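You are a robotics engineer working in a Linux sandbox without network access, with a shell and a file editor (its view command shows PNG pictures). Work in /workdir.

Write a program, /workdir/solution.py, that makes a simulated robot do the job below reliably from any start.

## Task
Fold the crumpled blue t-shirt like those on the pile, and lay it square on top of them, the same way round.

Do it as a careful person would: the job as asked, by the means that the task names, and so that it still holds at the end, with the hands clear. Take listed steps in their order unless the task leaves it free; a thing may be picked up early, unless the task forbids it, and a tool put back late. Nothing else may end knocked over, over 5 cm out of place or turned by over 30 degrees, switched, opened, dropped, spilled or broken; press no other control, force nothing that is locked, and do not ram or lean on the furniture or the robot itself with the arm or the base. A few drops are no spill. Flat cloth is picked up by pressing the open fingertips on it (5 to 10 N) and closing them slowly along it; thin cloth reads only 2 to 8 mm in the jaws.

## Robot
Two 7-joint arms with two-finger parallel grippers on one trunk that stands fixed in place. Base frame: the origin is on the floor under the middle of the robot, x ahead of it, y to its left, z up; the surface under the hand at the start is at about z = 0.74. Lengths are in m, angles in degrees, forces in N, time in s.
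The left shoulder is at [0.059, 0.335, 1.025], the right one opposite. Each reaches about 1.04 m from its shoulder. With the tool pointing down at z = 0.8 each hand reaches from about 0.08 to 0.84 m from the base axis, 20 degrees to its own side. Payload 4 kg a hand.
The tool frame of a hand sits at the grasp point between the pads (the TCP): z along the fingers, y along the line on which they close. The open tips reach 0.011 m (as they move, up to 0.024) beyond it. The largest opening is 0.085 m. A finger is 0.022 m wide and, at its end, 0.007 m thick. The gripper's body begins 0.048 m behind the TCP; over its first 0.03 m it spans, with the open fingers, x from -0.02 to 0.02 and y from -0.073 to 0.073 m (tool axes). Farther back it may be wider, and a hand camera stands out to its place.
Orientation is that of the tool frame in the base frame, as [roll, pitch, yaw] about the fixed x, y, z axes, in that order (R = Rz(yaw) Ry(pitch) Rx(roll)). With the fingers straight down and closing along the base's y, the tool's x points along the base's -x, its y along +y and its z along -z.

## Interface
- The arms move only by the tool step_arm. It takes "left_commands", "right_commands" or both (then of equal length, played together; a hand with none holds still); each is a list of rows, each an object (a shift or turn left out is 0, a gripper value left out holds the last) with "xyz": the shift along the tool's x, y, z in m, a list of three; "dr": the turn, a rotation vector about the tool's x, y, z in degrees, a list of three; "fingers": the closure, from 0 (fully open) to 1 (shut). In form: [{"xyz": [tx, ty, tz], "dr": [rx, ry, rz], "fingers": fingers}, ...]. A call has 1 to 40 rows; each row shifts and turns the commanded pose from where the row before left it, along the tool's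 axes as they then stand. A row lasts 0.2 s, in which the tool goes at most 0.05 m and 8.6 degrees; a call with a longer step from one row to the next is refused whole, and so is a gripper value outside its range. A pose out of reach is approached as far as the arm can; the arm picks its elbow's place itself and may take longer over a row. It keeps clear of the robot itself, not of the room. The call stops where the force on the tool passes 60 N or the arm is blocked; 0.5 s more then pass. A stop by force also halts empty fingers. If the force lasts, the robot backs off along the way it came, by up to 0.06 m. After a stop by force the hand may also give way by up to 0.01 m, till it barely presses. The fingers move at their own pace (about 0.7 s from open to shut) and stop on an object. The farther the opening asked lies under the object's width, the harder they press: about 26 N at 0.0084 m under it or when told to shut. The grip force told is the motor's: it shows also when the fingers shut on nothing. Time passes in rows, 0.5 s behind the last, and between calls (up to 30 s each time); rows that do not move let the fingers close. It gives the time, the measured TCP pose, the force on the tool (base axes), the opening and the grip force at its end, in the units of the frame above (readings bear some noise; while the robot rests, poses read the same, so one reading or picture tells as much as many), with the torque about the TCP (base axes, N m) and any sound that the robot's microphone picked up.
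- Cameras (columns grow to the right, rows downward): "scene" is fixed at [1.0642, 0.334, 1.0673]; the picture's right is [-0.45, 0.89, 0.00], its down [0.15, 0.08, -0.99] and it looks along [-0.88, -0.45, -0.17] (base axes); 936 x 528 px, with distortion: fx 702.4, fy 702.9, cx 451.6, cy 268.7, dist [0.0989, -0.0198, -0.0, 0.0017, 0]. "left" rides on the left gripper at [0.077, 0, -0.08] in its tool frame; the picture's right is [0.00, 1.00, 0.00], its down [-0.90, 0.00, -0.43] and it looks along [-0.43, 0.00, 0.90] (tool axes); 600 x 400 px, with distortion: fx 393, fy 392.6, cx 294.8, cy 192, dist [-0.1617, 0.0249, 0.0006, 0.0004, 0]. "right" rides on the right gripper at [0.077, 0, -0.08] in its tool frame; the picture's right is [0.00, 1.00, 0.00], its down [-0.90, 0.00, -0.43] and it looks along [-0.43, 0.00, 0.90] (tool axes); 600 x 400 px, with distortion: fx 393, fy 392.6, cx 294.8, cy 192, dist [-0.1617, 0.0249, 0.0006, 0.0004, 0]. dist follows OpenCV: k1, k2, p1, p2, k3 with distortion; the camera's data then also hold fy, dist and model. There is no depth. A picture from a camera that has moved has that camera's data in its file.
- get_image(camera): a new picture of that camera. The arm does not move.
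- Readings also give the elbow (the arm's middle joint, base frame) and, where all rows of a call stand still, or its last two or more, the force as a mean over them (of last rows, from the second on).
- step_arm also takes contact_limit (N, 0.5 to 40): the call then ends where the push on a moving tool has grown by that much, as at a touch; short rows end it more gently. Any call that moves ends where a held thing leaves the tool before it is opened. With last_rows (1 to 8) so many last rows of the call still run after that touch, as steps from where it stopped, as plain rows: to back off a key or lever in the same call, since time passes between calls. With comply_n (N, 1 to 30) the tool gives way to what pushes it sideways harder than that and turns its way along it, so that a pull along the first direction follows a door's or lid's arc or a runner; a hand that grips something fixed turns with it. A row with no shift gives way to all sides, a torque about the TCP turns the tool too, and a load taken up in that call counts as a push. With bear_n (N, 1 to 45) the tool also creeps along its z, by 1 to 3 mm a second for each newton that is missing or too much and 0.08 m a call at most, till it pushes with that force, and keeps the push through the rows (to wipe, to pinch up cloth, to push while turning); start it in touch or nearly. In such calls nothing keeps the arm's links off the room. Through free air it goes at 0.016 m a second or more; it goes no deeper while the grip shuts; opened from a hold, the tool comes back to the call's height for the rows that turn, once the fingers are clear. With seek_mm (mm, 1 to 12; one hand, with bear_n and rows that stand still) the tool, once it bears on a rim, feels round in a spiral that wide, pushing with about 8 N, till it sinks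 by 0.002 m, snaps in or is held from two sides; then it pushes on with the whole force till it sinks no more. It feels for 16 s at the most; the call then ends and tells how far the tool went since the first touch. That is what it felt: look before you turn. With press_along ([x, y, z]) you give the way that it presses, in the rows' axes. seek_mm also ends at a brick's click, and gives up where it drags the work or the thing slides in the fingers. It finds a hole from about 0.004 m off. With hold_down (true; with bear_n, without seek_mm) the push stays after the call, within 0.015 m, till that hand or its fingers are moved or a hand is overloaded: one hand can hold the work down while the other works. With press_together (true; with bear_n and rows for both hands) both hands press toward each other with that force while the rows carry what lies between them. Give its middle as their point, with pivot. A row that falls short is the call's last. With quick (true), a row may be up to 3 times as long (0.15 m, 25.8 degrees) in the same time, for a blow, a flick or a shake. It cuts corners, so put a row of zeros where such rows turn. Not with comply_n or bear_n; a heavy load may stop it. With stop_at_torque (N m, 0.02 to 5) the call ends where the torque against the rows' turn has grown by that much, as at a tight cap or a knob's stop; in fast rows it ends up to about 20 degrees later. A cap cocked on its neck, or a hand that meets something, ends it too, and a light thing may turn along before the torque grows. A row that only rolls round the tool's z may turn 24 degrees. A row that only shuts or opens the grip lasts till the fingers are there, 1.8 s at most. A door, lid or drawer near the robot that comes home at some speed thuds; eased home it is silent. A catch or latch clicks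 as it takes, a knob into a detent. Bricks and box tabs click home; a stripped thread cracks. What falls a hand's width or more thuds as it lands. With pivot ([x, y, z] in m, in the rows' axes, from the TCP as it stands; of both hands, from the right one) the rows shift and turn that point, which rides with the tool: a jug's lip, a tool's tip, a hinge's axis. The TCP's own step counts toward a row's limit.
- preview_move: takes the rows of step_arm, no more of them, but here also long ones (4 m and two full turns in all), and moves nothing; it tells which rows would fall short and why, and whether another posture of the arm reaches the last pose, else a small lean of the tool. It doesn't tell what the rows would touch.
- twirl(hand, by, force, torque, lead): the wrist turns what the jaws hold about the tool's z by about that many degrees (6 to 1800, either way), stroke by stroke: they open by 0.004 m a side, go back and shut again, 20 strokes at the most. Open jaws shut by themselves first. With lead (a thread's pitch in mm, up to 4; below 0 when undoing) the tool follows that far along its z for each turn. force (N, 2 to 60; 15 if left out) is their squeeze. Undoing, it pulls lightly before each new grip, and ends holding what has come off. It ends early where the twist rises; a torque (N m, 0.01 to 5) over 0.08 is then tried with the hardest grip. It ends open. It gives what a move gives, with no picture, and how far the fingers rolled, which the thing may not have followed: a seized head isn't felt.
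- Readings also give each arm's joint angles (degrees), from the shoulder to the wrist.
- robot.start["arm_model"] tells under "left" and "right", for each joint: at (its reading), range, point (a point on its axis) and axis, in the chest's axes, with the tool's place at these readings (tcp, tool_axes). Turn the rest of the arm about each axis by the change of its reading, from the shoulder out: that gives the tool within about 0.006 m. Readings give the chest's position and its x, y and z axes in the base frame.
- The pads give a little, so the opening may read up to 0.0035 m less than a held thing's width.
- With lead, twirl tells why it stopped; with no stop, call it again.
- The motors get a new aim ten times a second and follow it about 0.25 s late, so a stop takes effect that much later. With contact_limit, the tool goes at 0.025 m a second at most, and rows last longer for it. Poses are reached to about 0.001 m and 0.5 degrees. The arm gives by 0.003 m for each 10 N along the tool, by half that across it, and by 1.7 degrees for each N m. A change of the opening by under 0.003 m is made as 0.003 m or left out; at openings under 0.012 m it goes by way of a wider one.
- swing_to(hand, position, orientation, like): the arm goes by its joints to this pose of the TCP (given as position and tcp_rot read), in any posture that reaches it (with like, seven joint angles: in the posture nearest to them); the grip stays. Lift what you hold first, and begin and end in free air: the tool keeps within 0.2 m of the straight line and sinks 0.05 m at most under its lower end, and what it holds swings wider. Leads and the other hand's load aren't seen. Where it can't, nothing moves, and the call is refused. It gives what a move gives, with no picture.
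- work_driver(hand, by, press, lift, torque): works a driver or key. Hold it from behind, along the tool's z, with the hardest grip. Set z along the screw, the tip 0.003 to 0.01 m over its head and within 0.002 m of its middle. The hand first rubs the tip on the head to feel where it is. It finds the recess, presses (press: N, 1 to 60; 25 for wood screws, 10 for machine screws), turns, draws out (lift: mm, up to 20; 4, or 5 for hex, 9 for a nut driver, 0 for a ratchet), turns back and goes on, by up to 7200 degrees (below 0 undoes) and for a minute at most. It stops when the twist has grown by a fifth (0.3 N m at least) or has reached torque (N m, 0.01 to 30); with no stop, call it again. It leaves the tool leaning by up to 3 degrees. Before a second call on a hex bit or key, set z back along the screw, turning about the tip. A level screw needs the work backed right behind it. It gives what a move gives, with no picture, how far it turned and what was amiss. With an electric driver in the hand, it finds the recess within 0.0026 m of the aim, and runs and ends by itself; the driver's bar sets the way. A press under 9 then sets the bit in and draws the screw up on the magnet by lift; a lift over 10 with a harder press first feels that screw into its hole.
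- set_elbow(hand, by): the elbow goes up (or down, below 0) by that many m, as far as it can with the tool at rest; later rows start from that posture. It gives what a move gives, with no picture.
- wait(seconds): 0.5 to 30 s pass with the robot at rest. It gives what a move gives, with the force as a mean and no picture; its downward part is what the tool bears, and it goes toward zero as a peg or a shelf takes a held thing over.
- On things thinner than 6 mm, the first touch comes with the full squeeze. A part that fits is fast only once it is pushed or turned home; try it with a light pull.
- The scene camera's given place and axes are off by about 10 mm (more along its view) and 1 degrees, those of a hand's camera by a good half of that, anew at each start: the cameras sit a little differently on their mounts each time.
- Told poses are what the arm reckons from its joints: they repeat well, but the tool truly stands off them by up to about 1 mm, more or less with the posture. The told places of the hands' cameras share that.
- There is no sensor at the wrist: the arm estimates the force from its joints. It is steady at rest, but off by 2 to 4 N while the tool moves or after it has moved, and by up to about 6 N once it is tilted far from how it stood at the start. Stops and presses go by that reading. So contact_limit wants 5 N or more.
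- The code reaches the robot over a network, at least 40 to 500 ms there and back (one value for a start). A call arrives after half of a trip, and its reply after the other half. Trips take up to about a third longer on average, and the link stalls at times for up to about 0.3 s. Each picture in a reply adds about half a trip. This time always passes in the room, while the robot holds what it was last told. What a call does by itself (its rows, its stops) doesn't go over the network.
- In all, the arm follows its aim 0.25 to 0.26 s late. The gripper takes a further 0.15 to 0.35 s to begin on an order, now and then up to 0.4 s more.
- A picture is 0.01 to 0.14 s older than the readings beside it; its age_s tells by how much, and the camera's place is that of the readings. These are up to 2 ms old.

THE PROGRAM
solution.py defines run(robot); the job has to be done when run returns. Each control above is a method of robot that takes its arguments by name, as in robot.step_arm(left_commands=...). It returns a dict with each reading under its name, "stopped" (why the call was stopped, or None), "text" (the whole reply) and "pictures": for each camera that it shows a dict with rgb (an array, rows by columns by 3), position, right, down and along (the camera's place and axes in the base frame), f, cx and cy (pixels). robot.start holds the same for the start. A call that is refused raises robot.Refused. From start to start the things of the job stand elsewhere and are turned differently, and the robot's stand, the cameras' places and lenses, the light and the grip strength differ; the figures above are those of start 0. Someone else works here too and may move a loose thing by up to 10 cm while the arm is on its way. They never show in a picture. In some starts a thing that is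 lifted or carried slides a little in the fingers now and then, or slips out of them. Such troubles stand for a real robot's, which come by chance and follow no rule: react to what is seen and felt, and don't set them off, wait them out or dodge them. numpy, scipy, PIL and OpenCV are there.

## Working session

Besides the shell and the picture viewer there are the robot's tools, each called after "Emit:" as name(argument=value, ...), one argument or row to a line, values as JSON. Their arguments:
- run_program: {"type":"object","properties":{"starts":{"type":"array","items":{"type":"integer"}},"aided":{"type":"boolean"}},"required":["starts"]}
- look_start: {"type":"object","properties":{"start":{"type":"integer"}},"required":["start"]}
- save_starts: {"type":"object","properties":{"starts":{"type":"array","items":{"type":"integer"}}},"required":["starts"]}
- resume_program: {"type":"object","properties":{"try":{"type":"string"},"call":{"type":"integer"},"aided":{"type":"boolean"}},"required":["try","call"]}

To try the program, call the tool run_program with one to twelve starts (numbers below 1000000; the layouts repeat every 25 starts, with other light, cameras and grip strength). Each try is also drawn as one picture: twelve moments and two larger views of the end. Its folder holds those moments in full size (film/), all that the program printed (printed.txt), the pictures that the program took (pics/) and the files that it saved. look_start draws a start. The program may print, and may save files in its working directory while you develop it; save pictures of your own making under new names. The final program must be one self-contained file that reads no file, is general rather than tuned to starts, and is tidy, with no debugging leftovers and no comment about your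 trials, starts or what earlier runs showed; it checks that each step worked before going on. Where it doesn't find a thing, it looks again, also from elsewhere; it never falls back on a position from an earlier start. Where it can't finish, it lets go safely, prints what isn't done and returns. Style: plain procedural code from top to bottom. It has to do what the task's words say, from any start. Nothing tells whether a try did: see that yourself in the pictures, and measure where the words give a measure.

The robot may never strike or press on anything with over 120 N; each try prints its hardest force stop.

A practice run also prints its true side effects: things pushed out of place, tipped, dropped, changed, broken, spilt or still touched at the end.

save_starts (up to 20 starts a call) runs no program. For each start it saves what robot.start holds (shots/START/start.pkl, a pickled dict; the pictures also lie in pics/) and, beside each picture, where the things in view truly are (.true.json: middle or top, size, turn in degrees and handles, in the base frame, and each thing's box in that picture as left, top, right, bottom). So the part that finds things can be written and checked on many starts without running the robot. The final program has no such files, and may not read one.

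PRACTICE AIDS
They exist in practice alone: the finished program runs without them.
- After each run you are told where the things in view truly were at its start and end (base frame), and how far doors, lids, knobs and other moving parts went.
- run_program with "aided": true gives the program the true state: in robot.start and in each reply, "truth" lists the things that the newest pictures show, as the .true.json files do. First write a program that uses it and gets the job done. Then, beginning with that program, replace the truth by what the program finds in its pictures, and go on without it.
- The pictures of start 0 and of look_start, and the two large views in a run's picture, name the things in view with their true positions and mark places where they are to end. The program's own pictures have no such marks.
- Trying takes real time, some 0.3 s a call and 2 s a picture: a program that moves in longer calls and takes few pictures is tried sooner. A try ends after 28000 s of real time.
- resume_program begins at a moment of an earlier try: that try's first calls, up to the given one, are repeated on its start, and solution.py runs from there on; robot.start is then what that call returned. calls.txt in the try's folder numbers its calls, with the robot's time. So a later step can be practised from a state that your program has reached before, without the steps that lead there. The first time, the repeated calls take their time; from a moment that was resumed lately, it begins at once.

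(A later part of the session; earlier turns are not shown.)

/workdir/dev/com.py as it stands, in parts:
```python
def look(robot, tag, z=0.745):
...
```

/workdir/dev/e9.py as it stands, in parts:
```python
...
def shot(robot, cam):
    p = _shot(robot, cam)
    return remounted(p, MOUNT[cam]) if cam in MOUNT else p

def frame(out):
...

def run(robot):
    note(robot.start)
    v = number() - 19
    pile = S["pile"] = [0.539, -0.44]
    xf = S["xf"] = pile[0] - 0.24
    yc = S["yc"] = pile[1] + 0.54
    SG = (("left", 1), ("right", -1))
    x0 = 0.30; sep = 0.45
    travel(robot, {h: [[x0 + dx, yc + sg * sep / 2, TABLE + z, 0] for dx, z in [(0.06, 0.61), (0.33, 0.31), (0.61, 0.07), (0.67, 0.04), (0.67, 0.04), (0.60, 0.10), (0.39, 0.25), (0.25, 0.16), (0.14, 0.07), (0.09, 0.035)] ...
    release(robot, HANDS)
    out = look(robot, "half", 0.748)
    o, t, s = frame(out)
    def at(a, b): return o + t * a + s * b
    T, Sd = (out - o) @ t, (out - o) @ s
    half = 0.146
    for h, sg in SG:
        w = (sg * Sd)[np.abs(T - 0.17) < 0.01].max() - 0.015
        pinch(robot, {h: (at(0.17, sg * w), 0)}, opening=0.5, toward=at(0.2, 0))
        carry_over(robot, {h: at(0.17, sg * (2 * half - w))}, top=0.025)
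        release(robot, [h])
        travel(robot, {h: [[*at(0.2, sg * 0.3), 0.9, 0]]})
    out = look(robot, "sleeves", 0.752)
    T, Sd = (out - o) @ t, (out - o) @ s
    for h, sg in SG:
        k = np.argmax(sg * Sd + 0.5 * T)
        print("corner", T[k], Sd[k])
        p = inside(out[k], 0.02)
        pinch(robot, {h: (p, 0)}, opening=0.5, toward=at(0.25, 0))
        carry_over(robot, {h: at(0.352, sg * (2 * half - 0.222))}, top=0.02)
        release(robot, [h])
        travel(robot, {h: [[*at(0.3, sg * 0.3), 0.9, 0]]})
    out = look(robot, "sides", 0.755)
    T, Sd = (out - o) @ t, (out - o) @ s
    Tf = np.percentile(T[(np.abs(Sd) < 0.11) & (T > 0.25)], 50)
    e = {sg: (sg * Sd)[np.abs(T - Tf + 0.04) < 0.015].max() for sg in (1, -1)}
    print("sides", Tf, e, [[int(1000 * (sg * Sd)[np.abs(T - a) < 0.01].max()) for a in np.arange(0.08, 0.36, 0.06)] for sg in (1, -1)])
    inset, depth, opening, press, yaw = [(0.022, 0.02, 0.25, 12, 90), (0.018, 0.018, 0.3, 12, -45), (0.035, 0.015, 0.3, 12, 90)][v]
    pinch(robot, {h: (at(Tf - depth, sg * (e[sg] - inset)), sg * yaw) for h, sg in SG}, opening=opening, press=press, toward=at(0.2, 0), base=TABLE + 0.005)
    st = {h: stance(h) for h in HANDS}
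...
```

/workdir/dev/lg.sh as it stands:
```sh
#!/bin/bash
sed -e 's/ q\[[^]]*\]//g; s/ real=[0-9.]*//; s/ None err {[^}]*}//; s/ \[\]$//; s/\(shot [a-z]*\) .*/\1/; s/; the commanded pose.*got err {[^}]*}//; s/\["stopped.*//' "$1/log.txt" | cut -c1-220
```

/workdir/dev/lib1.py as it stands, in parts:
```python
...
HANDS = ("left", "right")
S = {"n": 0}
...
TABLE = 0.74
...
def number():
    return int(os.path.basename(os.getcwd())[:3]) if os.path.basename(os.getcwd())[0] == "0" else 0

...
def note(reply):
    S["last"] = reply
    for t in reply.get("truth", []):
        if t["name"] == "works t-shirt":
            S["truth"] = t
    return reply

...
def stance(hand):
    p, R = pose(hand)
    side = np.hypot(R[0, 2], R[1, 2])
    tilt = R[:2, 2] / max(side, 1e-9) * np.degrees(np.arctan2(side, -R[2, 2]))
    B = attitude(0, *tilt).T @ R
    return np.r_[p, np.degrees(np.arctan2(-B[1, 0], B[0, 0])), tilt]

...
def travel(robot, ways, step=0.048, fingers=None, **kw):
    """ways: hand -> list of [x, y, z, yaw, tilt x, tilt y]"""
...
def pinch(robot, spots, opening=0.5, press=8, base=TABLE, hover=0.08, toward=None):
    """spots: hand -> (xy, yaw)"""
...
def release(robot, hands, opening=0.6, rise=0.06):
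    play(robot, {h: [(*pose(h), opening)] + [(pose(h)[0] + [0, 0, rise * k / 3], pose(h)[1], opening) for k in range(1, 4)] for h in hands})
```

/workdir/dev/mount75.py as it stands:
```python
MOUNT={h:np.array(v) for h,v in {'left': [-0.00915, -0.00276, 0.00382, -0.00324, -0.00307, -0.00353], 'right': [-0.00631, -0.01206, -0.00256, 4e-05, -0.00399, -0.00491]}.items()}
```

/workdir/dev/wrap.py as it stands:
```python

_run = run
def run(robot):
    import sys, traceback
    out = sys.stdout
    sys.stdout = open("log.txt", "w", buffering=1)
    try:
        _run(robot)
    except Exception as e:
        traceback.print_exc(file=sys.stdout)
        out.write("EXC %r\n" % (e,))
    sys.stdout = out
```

View /workdir/dev/m.png

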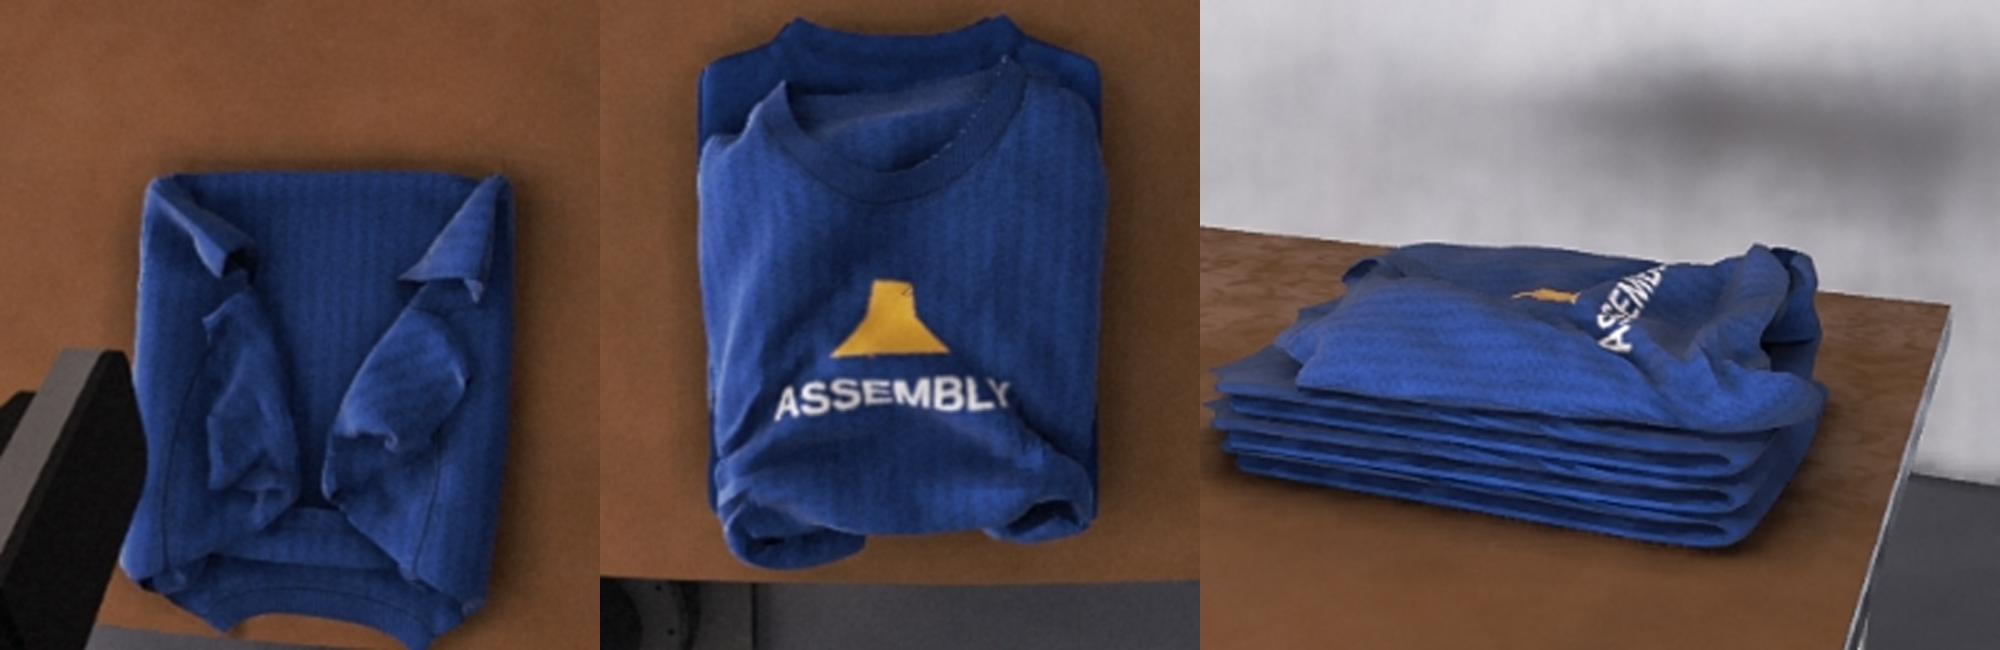

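```bash
cd /workdir && python3 - <<'E'
s=open('dev/e9.py').read()
head=s[:s.index("def run(robot):")]
open('dev/e10.py','w').write(head+'''
def run(robot):
    note(robot.start)
    v = number() - 20
    pile = S["pile"] = [0.539, -0.44]
    xf = S["xf"] = pile[0] - 0.24
    yc = S["yc"] = pile[1] + 0.54
    SG = (("left", 1), ("right", -1))
    out = look(robot, "sleeves", 0.752)
    o, t, s = frame(out)
    def at(a, b): return o + t * a + s * b
    T, Sd = (out - o) @ t, (out - o) @ s
    Tf = 0.372
    e = {sg: (sg * Sd)[np.abs(T - Tf + 0.03) < 0.01].max() for sg in (1, -1)}
    print("sides", Tf, e)
    inset, depth, opening, press, yaw, lean0, lean1 = [(0.016, 0.012, 0.4, 12, 90, 0, 25), (0.012, 0.018, 0.4, 12, 0, -25, 25), (0.06, 0.012, 0.3, 12, 90, 0, 25)][v]
    pinch(robot, {h: (at(Tf - depth, sg * (e[sg] - inset)), sg * yaw) for h, sg in SG}, opening=opening, press=press, toward=at(0.2, 0), base=TABLE + 0.005)
    st = {h: stance(h) for h in HANDS}
    sep = st["left"][1] - st["right"][1]
    def both(pts):
        return {h: [[x, y + sg * sep / 2, z, st[h][3], l] for x, y, z, l in pts] for h, sg in SG}
    y0 = (st["left"][1] + st["right"][1]) / 2; x0 = st["left"][0]
    far = pile[0] + 0.186
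    travel(robot, both([(x0 - 0.03, y0, 0.86, 0), (x0 - 0.25, y0, 1.08, 0), (x0 - 0.25, y0, 1.2, 0), (far, pile[1], 1.21, 0)]), step=0.04)
    shot(robot, "scene")
    travel(robot, both([(far + 0.01, pile[1], 0.80 + 0.37, 0), (far - 0.04, pile[1], 0.80 + 0.32, 0), (far - 0.2, pile[1], 0.80 + 0.17, 10), (far - 0.32, pile[1], 0.80 + 0.07, lean1), (far - 0.355, pile[1], 0.80 + 0.04, lean1)]), step=0.025)
    release(robot, HANDS)
    S["yc"] = pile[1] + 0.15
    look(robot, "end", 0.815)
    shot(robot, "scene")
''')
E
cat dev/lib1.py dev/com.py dev/cal.py dev/mount75.py dev/e10.py dev/wrap.py > solution.py; python3 -c "import ast;ast.parse(open('solution.py').read())"; grep -h "swing" runs/007_*/log.txt | cut -c1-200 | sed 's/ l p.* q/ L q/; s/ r p.* q/ R q/' | head -24
```

```text
#1 swing t=9.2 dt=9.2 real=5.7 [ 6.  8.  0. 97. -0. 75. -6.] None L q[6, 8, 0, 97, 0, 75, -6] []
#2 swing t=17.0 dt=7.8 real=4.8 [-5.  7.  0. 89. -0. 84.  5.] None R q[-8, 6, -4, 89, 0, 83, 4] []
#1 swing t=8.2 dt=8.2 real=4.2 [-2.  8.  0. 97. -0. 75.  2.] None L q[-2, 7, 0, 97, 0, 75, 1] []
#2 swing t=16.1 dt=7.9 real=4.2 [ 3.  7.  0. 90.  0. 84. -3.] None R q[0, 6, -4, 89, 0, 84, -3] []
#1 swing t=9.3 dt=9.3 real=5.5 [ 6.  8.  0. 97. -0. 75. -6.] None L q[7, 8, 1, 97, 0, 74, -5] []
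#2 swing t=16.7 dt=7.4 real=4.8 [-5.  7.  0. 89. -0. 84.  5.] None R q[-9, 6, -5, 89, 0, 83, 4] []
#1 swing t=8.6 dt=8.6 real=5.6 [ 6.  8.  0. 97. -0. 75. -6.] None L q[3, 8, -2, 96, 0, 75, -6] []
#2 swing t=16.4 dt=7.8 real=5.5 [-5.  7.  0. 89.  0. 84.  5.] None R q[-9, 6, -5, 89, 0, 83, 4] []
#1 swing t=8.7 dt=8.7 real=4.8 [-2.  8.  0. 97. -0. 75.  2.] None L q[-3, 7, -1, 97, 0, 74, 1] []
#2 swing t=16.9 dt=8.2 real=4.9 [ 3.  7.  0. 90. -0. 84. -3.] None R q[-1, 6, -4, 89, 0, 84, -3] []
#1 swing t=8.7 dt=8.7 real=5.7 [ 6.  8.  0. 97. -0. 75. -6.] None L q[3, 8, -3, 96, 0, 75, -6] []
#2 swing t=16.4 dt=7.7 real=5.5 [-5.  7.  0. 89. -0. 84.  5.] None R q[-4, 6, 0, 89, 0, 83, 4] []
#1 swing t=8.2 dt=8.2 real=4.7 [ 6.  8.  0. 97. -0. 75. -6.] None L q[2, 8, -3, 96, 0, 75, -6] []
#2 swing t=15.9 dt=7.7 real=5.1 [-5.  7.  0. 89.  0. 84.  5.] None R q[-6, 6, -2, 89, 0, 84, 4] []
#1 swing t=9.0 dt=9.0 real=5.6 [ 6.  8.  0. 97. -0. 75. -6.] None L q[5, 8, 0, 97, 0, 74, -6] []
#2 swing t=17.0 dt=8.0 real=7.9 [-5.  7.  0. 89. -0. 84.  5.] None R q[-8, 6, -3, 89, 0, 83, 4] []
#1 swing t=8.8 dt=8.8 real=4.8 [-2.  8.  0. 97. -0. 75.  2.] None L q[-1, 7, 0, 97, 0, 74, 1] []
#2 swing t=17.0 dt=8.2 real=5.7 [ 3.  7.  0. 90.  0. 84. -3.] None R q[4, 6, 1, 89, 0, 84, -2] []
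#1 swing t=9.0 dt=9.0 real=4.9 [ 6.  8.  0. 97. -0. 75. -6.] None L q[3, 8, -3, 96, 0, 75, -6] []
#2 swing t=16.7 dt=7.7 real=4.5 [-5.  7.  0. 89.  0. 84.  5.] None R q[-9, 6, -4, 89, 0, 84, 4] []
#1 swing t=8.8 dt=8.8 real=5.5 [ 6.  8.  0. 97. -0. 75. -6.] None L q[3, 8, -3, 96, 0, 75, -6] []
#2 swing t=16.5 dt=7.7 real=4.3 [-5.  7.  0. 89.  0. 84.  5.] None R q[-8, 6, -3, 89, 0, 84, 4] []
#1 swing t=8.8 dt=8.8 real=5.2 [ 6.  8.  0. 97. -0. 75. -6.] None L q[2, 8, -3, 96, 0, 75, -6] []
#2 swing t=17.0 dt=8.2 real=7.5 [-5.  7.  0. 89. -0. 84.  5.] None R q[-5, 6, -1, 89, 0, 84, 4] []
```

Emit:
resume_program(
  try="019_start75",
  call=38,
  aided=true,
)

```text
start 75: the program ran to its end; ended at 170 s after 16 calls; force stops 0; side effects: none; picture: runs/020_start75/film.png
truly, at the start (base frame, m): works t-shirt middle [0.534, -0.022, 0.771], its own corners (two of the hem, then the upper outer ends) [[0.459, -0.029, 0.742], [0.496, -0.126, 0.741], [0.623, -0.007, 0.741], [0.364, -0.054, 0.741]], the middle of its top edge [0.544, 0.011, 0.742], 16% lying open; folded works t-shirt middle [0.539, -0.44, 0.789], turned -90.0 degrees; folded works t-shirt middle [0.55, -0.432, 0.769], turned -89.0 degrees
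truly, at the end (base frame, m): works t-shirt middle [0.548, -0.444, 0.807], its own corners (two of the hem, then the upper outer ends) [[0.655, -0.425, 0.813], [0.672, -0.494, 0.822], [0.658, -0.64, 0.755], [0.576, -0.379, 0.804]], the middle of its top edge [0.725, -0.381, 0.805], 33% lying open
```

Emit:
resume_program(
  try="019_start75",
  call=38,
  aided=true,
)

```text
start 75: the program ran to its end; ended at 165 s after 13 calls; force stops 0; side effects: none; picture: runs/021_start75/film.png
truly, at the start (base frame, m): works t-shirt middle [0.534, -0.022, 0.771], its own corners (two of the hem, then the upper outer ends) [[0.459, -0.029, 0.742], [0.496, -0.126, 0.741], [0.623, -0.007, 0.741], [0.364, -0.054, 0.741]], the middle of its top edge [0.544, 0.011, 0.742], 16% lying open; folded works t-shirt middle [0.539, -0.44, 0.789], turned -90.0 degrees; folded works t-shirt middle [0.55, -0.432, 0.769], turned -89.0 degrees
truly, at the end (base frame, m): works t-shirt middle [0.472, -0.443, 0.81], its own corners (two of the hem, then the upper outer ends) [[0.629, -0.333, 0.813], [0.582, -0.504, 0.8], [0.506, -0.583, 0.79], [0.521, -0.324, 0.802]], the middle of its top edge [0.642, -0.454, 0.804], 29% lying open
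```

Emit:
resume_program(
  try="019_start75",
  call=38,
  aided=true,
)

```text
start 75: the program ran to its end; ended at 164 s after 13 calls; force stops 0; side effects: none; picture: runs/022_start75/film.png
truly, at the start (base frame, m): works t-shirt middle [0.534, -0.022, 0.771], its own corners (two of the hem, then the upper outer ends) [[0.459, -0.029, 0.742], [0.496, -0.126, 0.741], [0.623, -0.007, 0.741], [0.364, -0.054, 0.741]], the middle of its top edge [0.544, 0.011, 0.742], 16% lying open; folded works t-shirt middle [0.539, -0.44, 0.789], turned -90.0 degrees; folded works t-shirt middle [0.55, -0.432, 0.769], turned -89.0 degrees
truly, at the end (base frame, m): works t-shirt middle [0.53, -0.461, 0.806], its own corners (two of the hem, then the upper outer ends) [[0.639, -0.442, 0.8], [0.667, -0.555, 0.811], [0.655, -0.586, 0.786], [0.569, -0.356, 0.803]], the middle of its top edge [0.703, -0.443, 0.801], 32% lying open
```

```bash
cd /workdir; cat > dev/v2.py <<'E'
import cv2,glob,numpy as np,sys
rows=[]
def crop(f,x0,y0,x1,y1,k): return cv2.resize(cv2.imread(f)[y0:y1,x0:x1],None,fx=k,fy=k,interpolation=cv2.INTER_CUBIC)
for r in sys.argv[1:]:
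    R=sorted(glob.glob(r+'/pics/*right.png')); Sc=sorted(glob.glob(r+'/pics/*scene.png'))
    k=1.6
    rows.append(np.hstack([crop(R[-2],110,140,350,400,k),crop(Sc[-2],330,0,630,260,k),crop(R[-1],180,130,420,390,k),crop(Sc[-1],380,150,700,410,k)]))
cv2.imwrite('/workdir/dev/m.png',np.vstack(rows))
E
python3 dev/v2.py runs/02[012]_start75; for r in runs/02[012]_start75; do dev/lg.sh $r | grep "play 7"; grep "shot" $r/log.txt | tail -1| cut -c1-300; done
```

```text
#5 play 7 t=144.1 dt=3.0 l p[0.6374, 0.2185, 0.7726] F[-3.3, -0.7, 11.7] w0.0060 r p[0.6426, -0.0245, 0.7711] F[-3.9, 1.1, 10.0] w0.0000
#8 play 7 t=149.9 dt=2.9 r p[0.6386, -0.0194, 0.7694] F[-0.4, 1.4, 11.2] w0.0020
#16 shot scene [[0.655, -0.425, 0.813], [0.672, -0.494, 0.822], [0.658, -0.64, 0.755], [0.576, -0.379, 0.804]] [0.725, -0.381, 0.805] 0.33 0.846 [[0.653, -0.664, 0.741], [0.689, -0.289, 0.814], [0.367, -0.316, 0.82], [0.407, -0.579, 0.801]]
#5 play 7 t=144.5 dt=3.0 l p[0.6345, 0.2174, 0.7704] F[-2.6, -6.5, 11.7] w0.0076 r p[0.6378, -0.0223, 0.7677] F[-2.0, 6.8, 12.2] w0.0048
#13 shot scene [[0.629, -0.333, 0.813], [0.582, -0.504, 0.8], [0.506, -0.583, 0.79], [0.521, -0.324, 0.802]] [0.642, -0.454, 0.804] 0.29 0.855 [[0.612, -0.273, 0.794], [0.347, -0.295, 0.828], [0.315, -0.573, 0.8], [0.615, -0.586, 0.806]]
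#5 play 7 t=144.4 dt=3.1 l p[0.6407, 0.1742, 0.7722] F[-3.3, -0.1, 10.9] w0.0041 r p[0.6407, 0.0204, 0.7681] F[-6.3, 1.0, 12.0] w0.0064
#13 shot scene [[0.639, -0.442, 0.8], [0.667, -0.555, 0.811], [0.655, -0.586, 0.786], [0.569, -0.356, 0.803]] [0.703, -0.443, 0.801] 0.32 0.85 [[0.676, -0.608, 0.799], [0.67, -0.299, 0.799], [0.37, -0.323, 0.832], [0.399, -0.596, 0.793]]
```

View /workdir/dev/m.png

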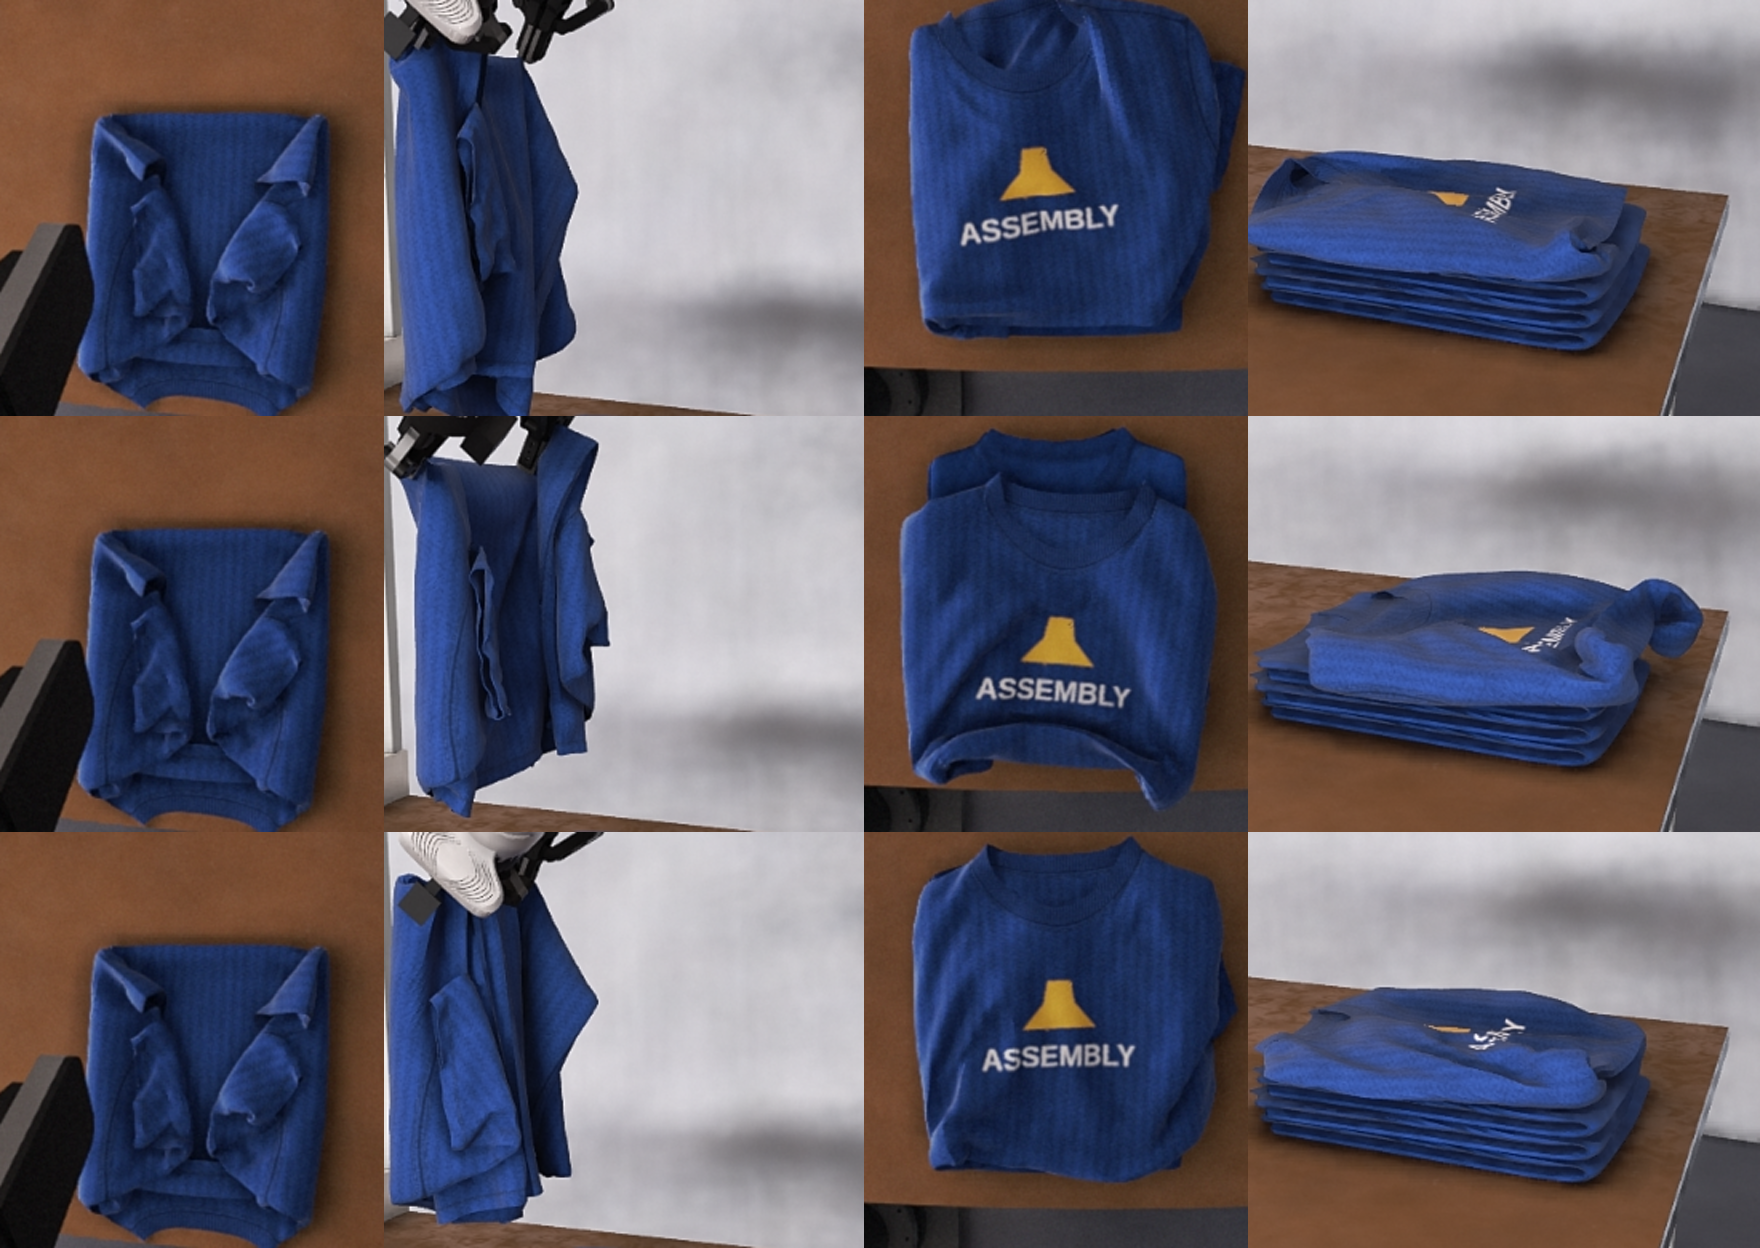

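```bash
cd /workdir; ls dev runs; cat dev/lib1.py
```

```text
dev:
base.py
cal.py
cal008.pkl
com.py
e1.py
e10.py
e2.py
e3.py
e4.py
e5.py
e6.py
e7.py
e8.py
e9.py
kin.py
lg.sh
lib0.py
lib1.py
m.png
m1.png
m2.png
mkset.py
mock.py
mont.py
mount75.py
ov.py
ov0.png
ov1.png
set008.pkl
sh2.py
sheet.py
t_cal.py
t_cal2.py
t_cal3.py
t_sift.py
v1.sh
v2.py
vis.py
wrap.py

runs:
002_start1
004_start0
005_start0
005_start21
005_start25
006_start0
006_start2
006_start21
006_start25
006_start27
006_start34
006_start46
006_start50
006_start52
006_start59
006_start71
006_start9
007_start0
007_start2
007_start21
007_start25
007_start27
007_start34
007_start46
007_start50
007_start52
007_start59
007_start71
007_start9
008_start0
008_start100
008_start125
008_start150
008_start175
008_start200
008_start225
008_start25
008_start250
008_start275
008_start50
008_start75
009_start0
010_start75
011_start75
012_start75
013_start75
014_start75
015_start75
016_start75
017_start75
018_start75
019_start75
020_start75
021_start75
022_start75
import time, sys, os
import numpy as np
import cv2
from scipy import ndimage
from scipy.spatial.transform import Rotation as Rot

HANDS = ("left", "right")
S = {"n": 0}
SH = {"left": np.array([0.059, 0.335, 1.025]), "right": np.array([0.059, -0.335, 1.025])}
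DOWN = np.diag([1.0, -1.0, -1.0])
TABLE = 0.74
RES = 0.002
X0, X1, Y0, Y1 = 0.05, 1.2, -1.15, 1.25

def number():
    return int(os.path.basename(os.getcwd())[:3]) if os.path.basename(os.getcwd())[0] == "0" else 0

def variant():
    return int(os.getcwd().split("start")[-1].split("_")[0])

def note(reply):
    S["last"] = reply
    for t in reply.get("truth", []):
        if t["name"] == "works t-shirt":
            S["truth"] = t
    return reply

def pose(hand):
    r = S["last"]
    return np.array(r[hand + "_position"], float), Rot.from_euler("xyz", r[hand + "_tcp_rot"], degrees=True).as_matrix()

def brief(r, hands):
    return " ".join("%s p%s F%s w%.4f q%s" % (h[0], r[h + "_position"], r[h + "_force"], r[h + "_gripper_width"], [int(a) for a in r[h + "_joint angles"]]) for h in hands)

def extra(r):
    return [l for l in r["text"].split("\n") if not l.startswith(("t:", "left_", "right_", "chest", "left joints", "right joints"))]

def attitude(yaw, tx, ty):
    return (Rot.from_rotvec([ty, -tx, 0], degrees=True) * Rot.from_euler("z", yaw, degrees=True)).as_matrix() @ DOWN

def stance(hand):
    p, R = pose(hand)
    side = np.hypot(R[0, 2], R[1, 2])
    tilt = R[:2, 2] / max(side, 1e-9) * np.degrees(np.arctan2(side, -R[2, 2]))
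    B = attitude(0, *tilt).T @ R
    return np.r_[p, np.degrees(np.arctan2(-B[1, 0], B[0, 0])), tilt]

def azimuth(hand, p):
    return np.degrees(np.arctan2(p[1] - SH[hand][1], p[0] - SH[hand][0]))

def within_reach(hand, st):
    """The stance, tilted toward or away from the shoulder as far as the arm needs, and by how much it still misses."""
    d = st[:3] - SH[hand]
    more = np.arange(-50, 121, 0.5)
    tilt = st[4:] + more[:, None] * d[:2] / np.linalg.norm(d[:2])
    size = np.radians(np.linalg.norm(tilt, axis=1)) + 1e-9
    z = np.column_stack([np.radians(tilt) * (np.sin(size) / size)[:, None], -np.cos(size)])
    w = d - 0.31 * z
    n = np.linalg.norm(w, axis=1)
    u = w / n[:, None]
    a = np.arccos(np.clip((n * n + 0.314 ** 2 - 0.421 ** 2) / (2 * n * 0.314), -1, 1))
    up = np.array([0, 0, 1.0]) - u * u[:, 2:]
    up /= np.linalg.norm(up, axis=1)[:, None]
    ahead, below = (z * u).sum(1), -(z * up).sum(1)
    bend = np.degrees(np.arctan2(below, ahead) - a)
    steep = np.degrees(size) - (55 + 350 * max(st[2] - TABLE - 0.04, 0))
    miss = np.maximum(n - 0.71, 0) + np.maximum(0.28 - n, 0) + 0.005 * np.maximum(np.abs(bend - 59) - 47, 0) + 0.02 * np.maximum(steep, 0)
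    k = np.argmin(3000 * miss + np.abs(more))
    return np.r_[st[:4], tilt[k]], miss[k]

def play(robot, tracks, **kw):
    cmds = {}
    for h, track in tracks.items():
        p, R = pose(h)
        cmds[h + "_commands"] = rows = []
        for q, Q, f in track:
            rows.append({"xyz": (R.T @ (q - p)).tolist(), "dr": Rot.from_matrix(R.T @ Q).as_rotvec(degrees=True).tolist()})
            if f is not None:
                rows[-1]["fingers"] = float(f)
            p, R = q, Q
    t0 = time.time(); s0 = S["last"]["t"]
    r = note(robot.step_arm(**cmds, **kw))
    S["n"] += 1
    err = {h[0]: np.round(1000 * (pose(h)[0] - tr[-1][0]), 1).tolist() for h, tr in tracks.items()}
    print("#%d play %d t=%.1f dt=%.1f real=%.1f" % (S["n"], len(rows), r["t"], r["t"] - s0, time.time() - t0), r["stopped"], "err", err, brief(r, tracks), extra(r), flush=True)
    return r

def full(w):
    return np.r_[w, np.zeros(6 - len(w))]

def travel(robot, ways, step=0.048, fingers=None, **kw):
    """ways: hand -> list of [x, y, z, yaw, tilt x, tilt y]"""
    legs = len(next(iter(ways.values())))
    s = np.linspace(0, legs, 30 * legs + 1)
    dense = {}
    for h, w in ways.items():
        w = np.vstack([stance(h)] + [full(a) for a in w])
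        d = np.column_stack([np.interp(s, np.arange(legs + 1), w[:, k]) for k in range(6)])
        fit = [within_reach(h, q) for q in d[1:]]
        worst = max(fit, key=lambda f: f[1])
        if worst[1] > 0.015: print("  beyond reach", h, worst[1].round(3), worst[0].round(2))
        dense[h] = np.vstack([d[0]] + [f[0] for f in fit])
    turn = 24.0 if kw.get("quick") else 8.0
    pace = np.repeat(np.broadcast_to(step, legs), 30)
    cost = np.max([np.maximum(np.linalg.norm(np.diff(d[:, :3], axis=0), axis=1) / pace, Rot.from_matrix([attitude(*a[3:]).T @ attitude(*b[3:]) for a, b in zip(d, d[1:])]).magnitude() / np.radians(turn)) for d in dense.values()], axis=0)
    clock = np.r_[0, np.cumsum(cost + 1e-6)]
    ticks = np.linspace(0, clock[-1], int(clock[-1]) + 2)[1:]
    tracks = {}
    for h, d in dense.items():
        q = np.column_stack([np.interp(ticks, clock, d[:, k]) for k in range(6)])
        tracks[h] = [(a[:3], attitude(*a[3:]), (fingers or {}).get(h)) for a in q]
    done = 0
    while done < len(ticks):
        part = {}
        for h, tr in tracks.items():
            part[h] = tr[done:done + 39]
            if done:
                part[h] = [tr[done - 1]] + part[h]
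        r = play(robot, part, **kw)
        done += 39
        if r["stopped"]:
            break
    return r

def rod(a, t):
    K = np.array([[0, -a[2], a[1]], [a[2], 0, -a[0]], [-a[1], a[0], 0]])
    return np.eye(3) + np.sin(t) * K + (1 - np.cos(t)) * K @ K

def fk(hand, q):
    m = S["model"][hand]; c = S["chest"]
    R = np.eye(3); t = np.zeros(3); P = []; A = []
    for i in range(7):
        p, a = np.array(m["point"][i]) + c, np.array(m["axis"][i])
        P.append(R @ p + t); A.append(R @ a)
        Q = rod(a, np.radians(q[i] - m["at"][i]))
        t = t + R @ (p - Q @ p); R = R @ Q
    p = R @ (np.array(m["tcp"]) + c) + t; P = np.array(P); A = np.array(A)
    return p, R @ np.array(m["tool_axes"]).T, np.vstack([np.cross(A, p - P).T, A.T]), P

def ik(hand, p, R):
    az = azimuth(hand, p - 0.31 * R[:, 2])
    q = np.array([-az if hand == "left" else az, 20, 0, 80, 0, 60, 0.0])
    for _ in range(60):
        a, B, J, _ = fk(hand, q)
        e = np.r_[p - a, Rot.from_matrix(R @ B.T).as_rotvec()]
        if np.abs(e).max() < 1e-3: break
        J[:, 2] = 0
        dq = np.degrees(J.T @ np.linalg.solve(J @ J.T + 1e-3 * np.eye(6), e))
        q = q + dq * min(1, 15 / np.abs(dq).max())
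        q[3] = max(q[3], 5)
    return q

def swing(robot, hand, st):
    st = within_reach(hand, full(st))[0]
    p, R = st[:3], attitude(*st[3:])
    t0 = time.time(); s0 = S["last"]["t"]
    q = ik(hand, p, R)
    r = note(robot.swing_to(hand=hand, position=p.tolist(), orientation=Rot.from_matrix(R).as_euler("xyz", degrees=True).tolist(), like=q.tolist()))
    S["n"] += 1
    print("#%d swing t=%.1f dt=%.1f real=%.1f" % (S["n"], r["t"], r["t"] - s0, time.time() - t0), np.round(q), r["stopped"], brief(r, [hand]), extra(r), flush=True)

def shot(robot, cam):
    r = robot.get_image(camera=cam)
    S["n"] += 1
    for t in r.get("truth", []):
        if t["name"] == "works t-shirt":
            S["truth"] = t
    t = S.get("truth", {})
    print("#%d shot" % S["n"], cam, t.get("own_corners"), t.get("neck"), t.get("lies_open"), t.get("top_z"), t.get("corners"), flush=True)
    return r["pictures"][cam]

def project(pic, P):
    d = P - pic["position"]
    z = d @ pic["along"]
    x, y = d @ pic["right"] / np.maximum(z, 1e-3), d @ pic["down"] / np.maximum(z, 1e-3)
    k1, k2, p1, p2, k3 = pic["dist"]
    r2 = x * x + y * y
    g = 1 + k1 * r2 + k2 * r2 ** 2 + k3 * r2 ** 3
    u = pic["f"] * (x * g + 2 * p1 * x * y + p2 * (r2 + 2 * x * x)) + pic["cx"]
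    v = pic["fy"] * (y * g + p1 * (r2 + 2 * y * y) + 2 * p2 * x * y) + pic["cy"]
    h, w = pic["rgb"].shape[:2]
    return u, v, (z > 0.02) & (r2 < 1.6) & (u >= 0) & (u <= w - 1) & (v >= 0) & (v <= h - 1)

GX, GY = np.meshgrid(np.arange(X1, X0, -RES), np.arange(Y1, Y0, -RES), indexing="ij")

def to_cell(xy):
    xy = np.asarray(xy, float)
    return np.stack([(Y1 - xy[..., 1]) / RES, (X1 - xy[..., 0]) / RES], axis=-1)

def to_xy(cell):
    cell = np.asarray(cell, float)
    return np.stack([X1 - cell[..., 1] * RES, Y1 - cell[..., 0] * RES], axis=-1)

def plan_view(pics, z):
    """The pictures as one map of the plane at height z, with blue-ness."""
    P = np.dstack([GX, GY, np.full_like(GX, z)])
    out = np.zeros(GX.shape + (3,), np.uint8)
    best = np.full(GX.shape, np.inf)
    for pic in pics:
        u, v, ok = project(pic, P)
        im = cv2.remap(pic["rgb"], u.astype("f"), v.astype("f"), cv2.INTER_LINEAR)
        d = P - pic["position"]
        plain = (np.abs(blueness(im)) < 0.15) & (v > 0.55 * pic["rgb"].shape[0])
        plain = cv2.dilate(cv2.morphologyEx(plain.astype(np.uint8), cv2.MORPH_OPEN, np.ones((7, 7))), np.ones((13, 13)))
        cost = (d * d).sum(2) / np.abs(d[..., 2]) + 3 * plain
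        use = ok & (cost < best)
        out[use], best[use] = im[use], cost[use]
    return out

def blueness(im):
    im = cv2.GaussianBlur(im.astype(np.float32), (0, 0), 0.8)
    return (im[..., 2] - im[..., 0]) / (im[..., 2] + im[..., 0] + 30)

def cloth_mask(im):
    b = blueness(im)
    sure = b > 0.25
    m = (b > 0.05) & (cv2.dilate(sure.astype(np.uint8), np.ones((3, 3))) > 0)
    return ndimage.binary_fill_holes(cv2.morphologyEx(m.astype(np.uint8), cv2.MORPH_OPEN, np.ones((3, 3))))

def outline(mask):
    c = max(cv2.findContours(mask.astype(np.uint8), cv2.RETR_EXTERNAL, cv2.CHAIN_APPROX_NONE)[0], key=cv2.contourArea)
    return to_xy(c[:, 0])

def pinch(robot, spots, opening=0.5, press=8, base=TABLE, hover=0.08, toward=None):
    """spots: hand -> (xy, yaw)"""
    for attempt in range(3):
        ways = {}
        for h, (xy, yaw) in spots.items():
            st = within_reach(h, full([*xy, base + 0.035, yaw]))[0]
            lean = np.hypot(*st[4:])
            if lean > 6:
                st[3] = azimuth(h, xy)
            st[:3] = np.array([*xy, base + 0.009 + 0.011 * np.sin(np.radians(lean))]) - 0.022 * attitude(*st[3:])[:, 2]
            ways[h] = [st + [0, 0, hover if attempt == 0 else 0.02, 0, 0, 0], st]
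        travel(robot, ways, fingers={h: opening for h in spots})
        down = -np.mean([pose(h)[1][2] for h in spots], axis=0)
        r = play(robot, {h: [(*pose(h), f) for f in [opening] * 5 + [1.0, 1.0]] for h in spots}, bear_n=press, press_along=(down / np.linalg.norm(down)).tolist())
        spots = {h: (xy + 0.008 * (toward - xy) / np.linalg.norm(toward - xy) if toward is not None else xy, yaw) for h, (xy, yaw) in spots.items() if r[h + "_gripper_width"] < 0.0015}
        if not spots:
            return True
        print("  missed", list(spots))
        release(robot, list(spots), opening, 0.02)
    return False

def release(robot, hands, opening=0.6, rise=0.06):
    play(robot, {h: [(*pose(h), opening)] + [(pose(h)[0] + [0, 0, rise * k / 3], pose(h)[1], opening) for k in range(1, 4)] for h in hands})
```

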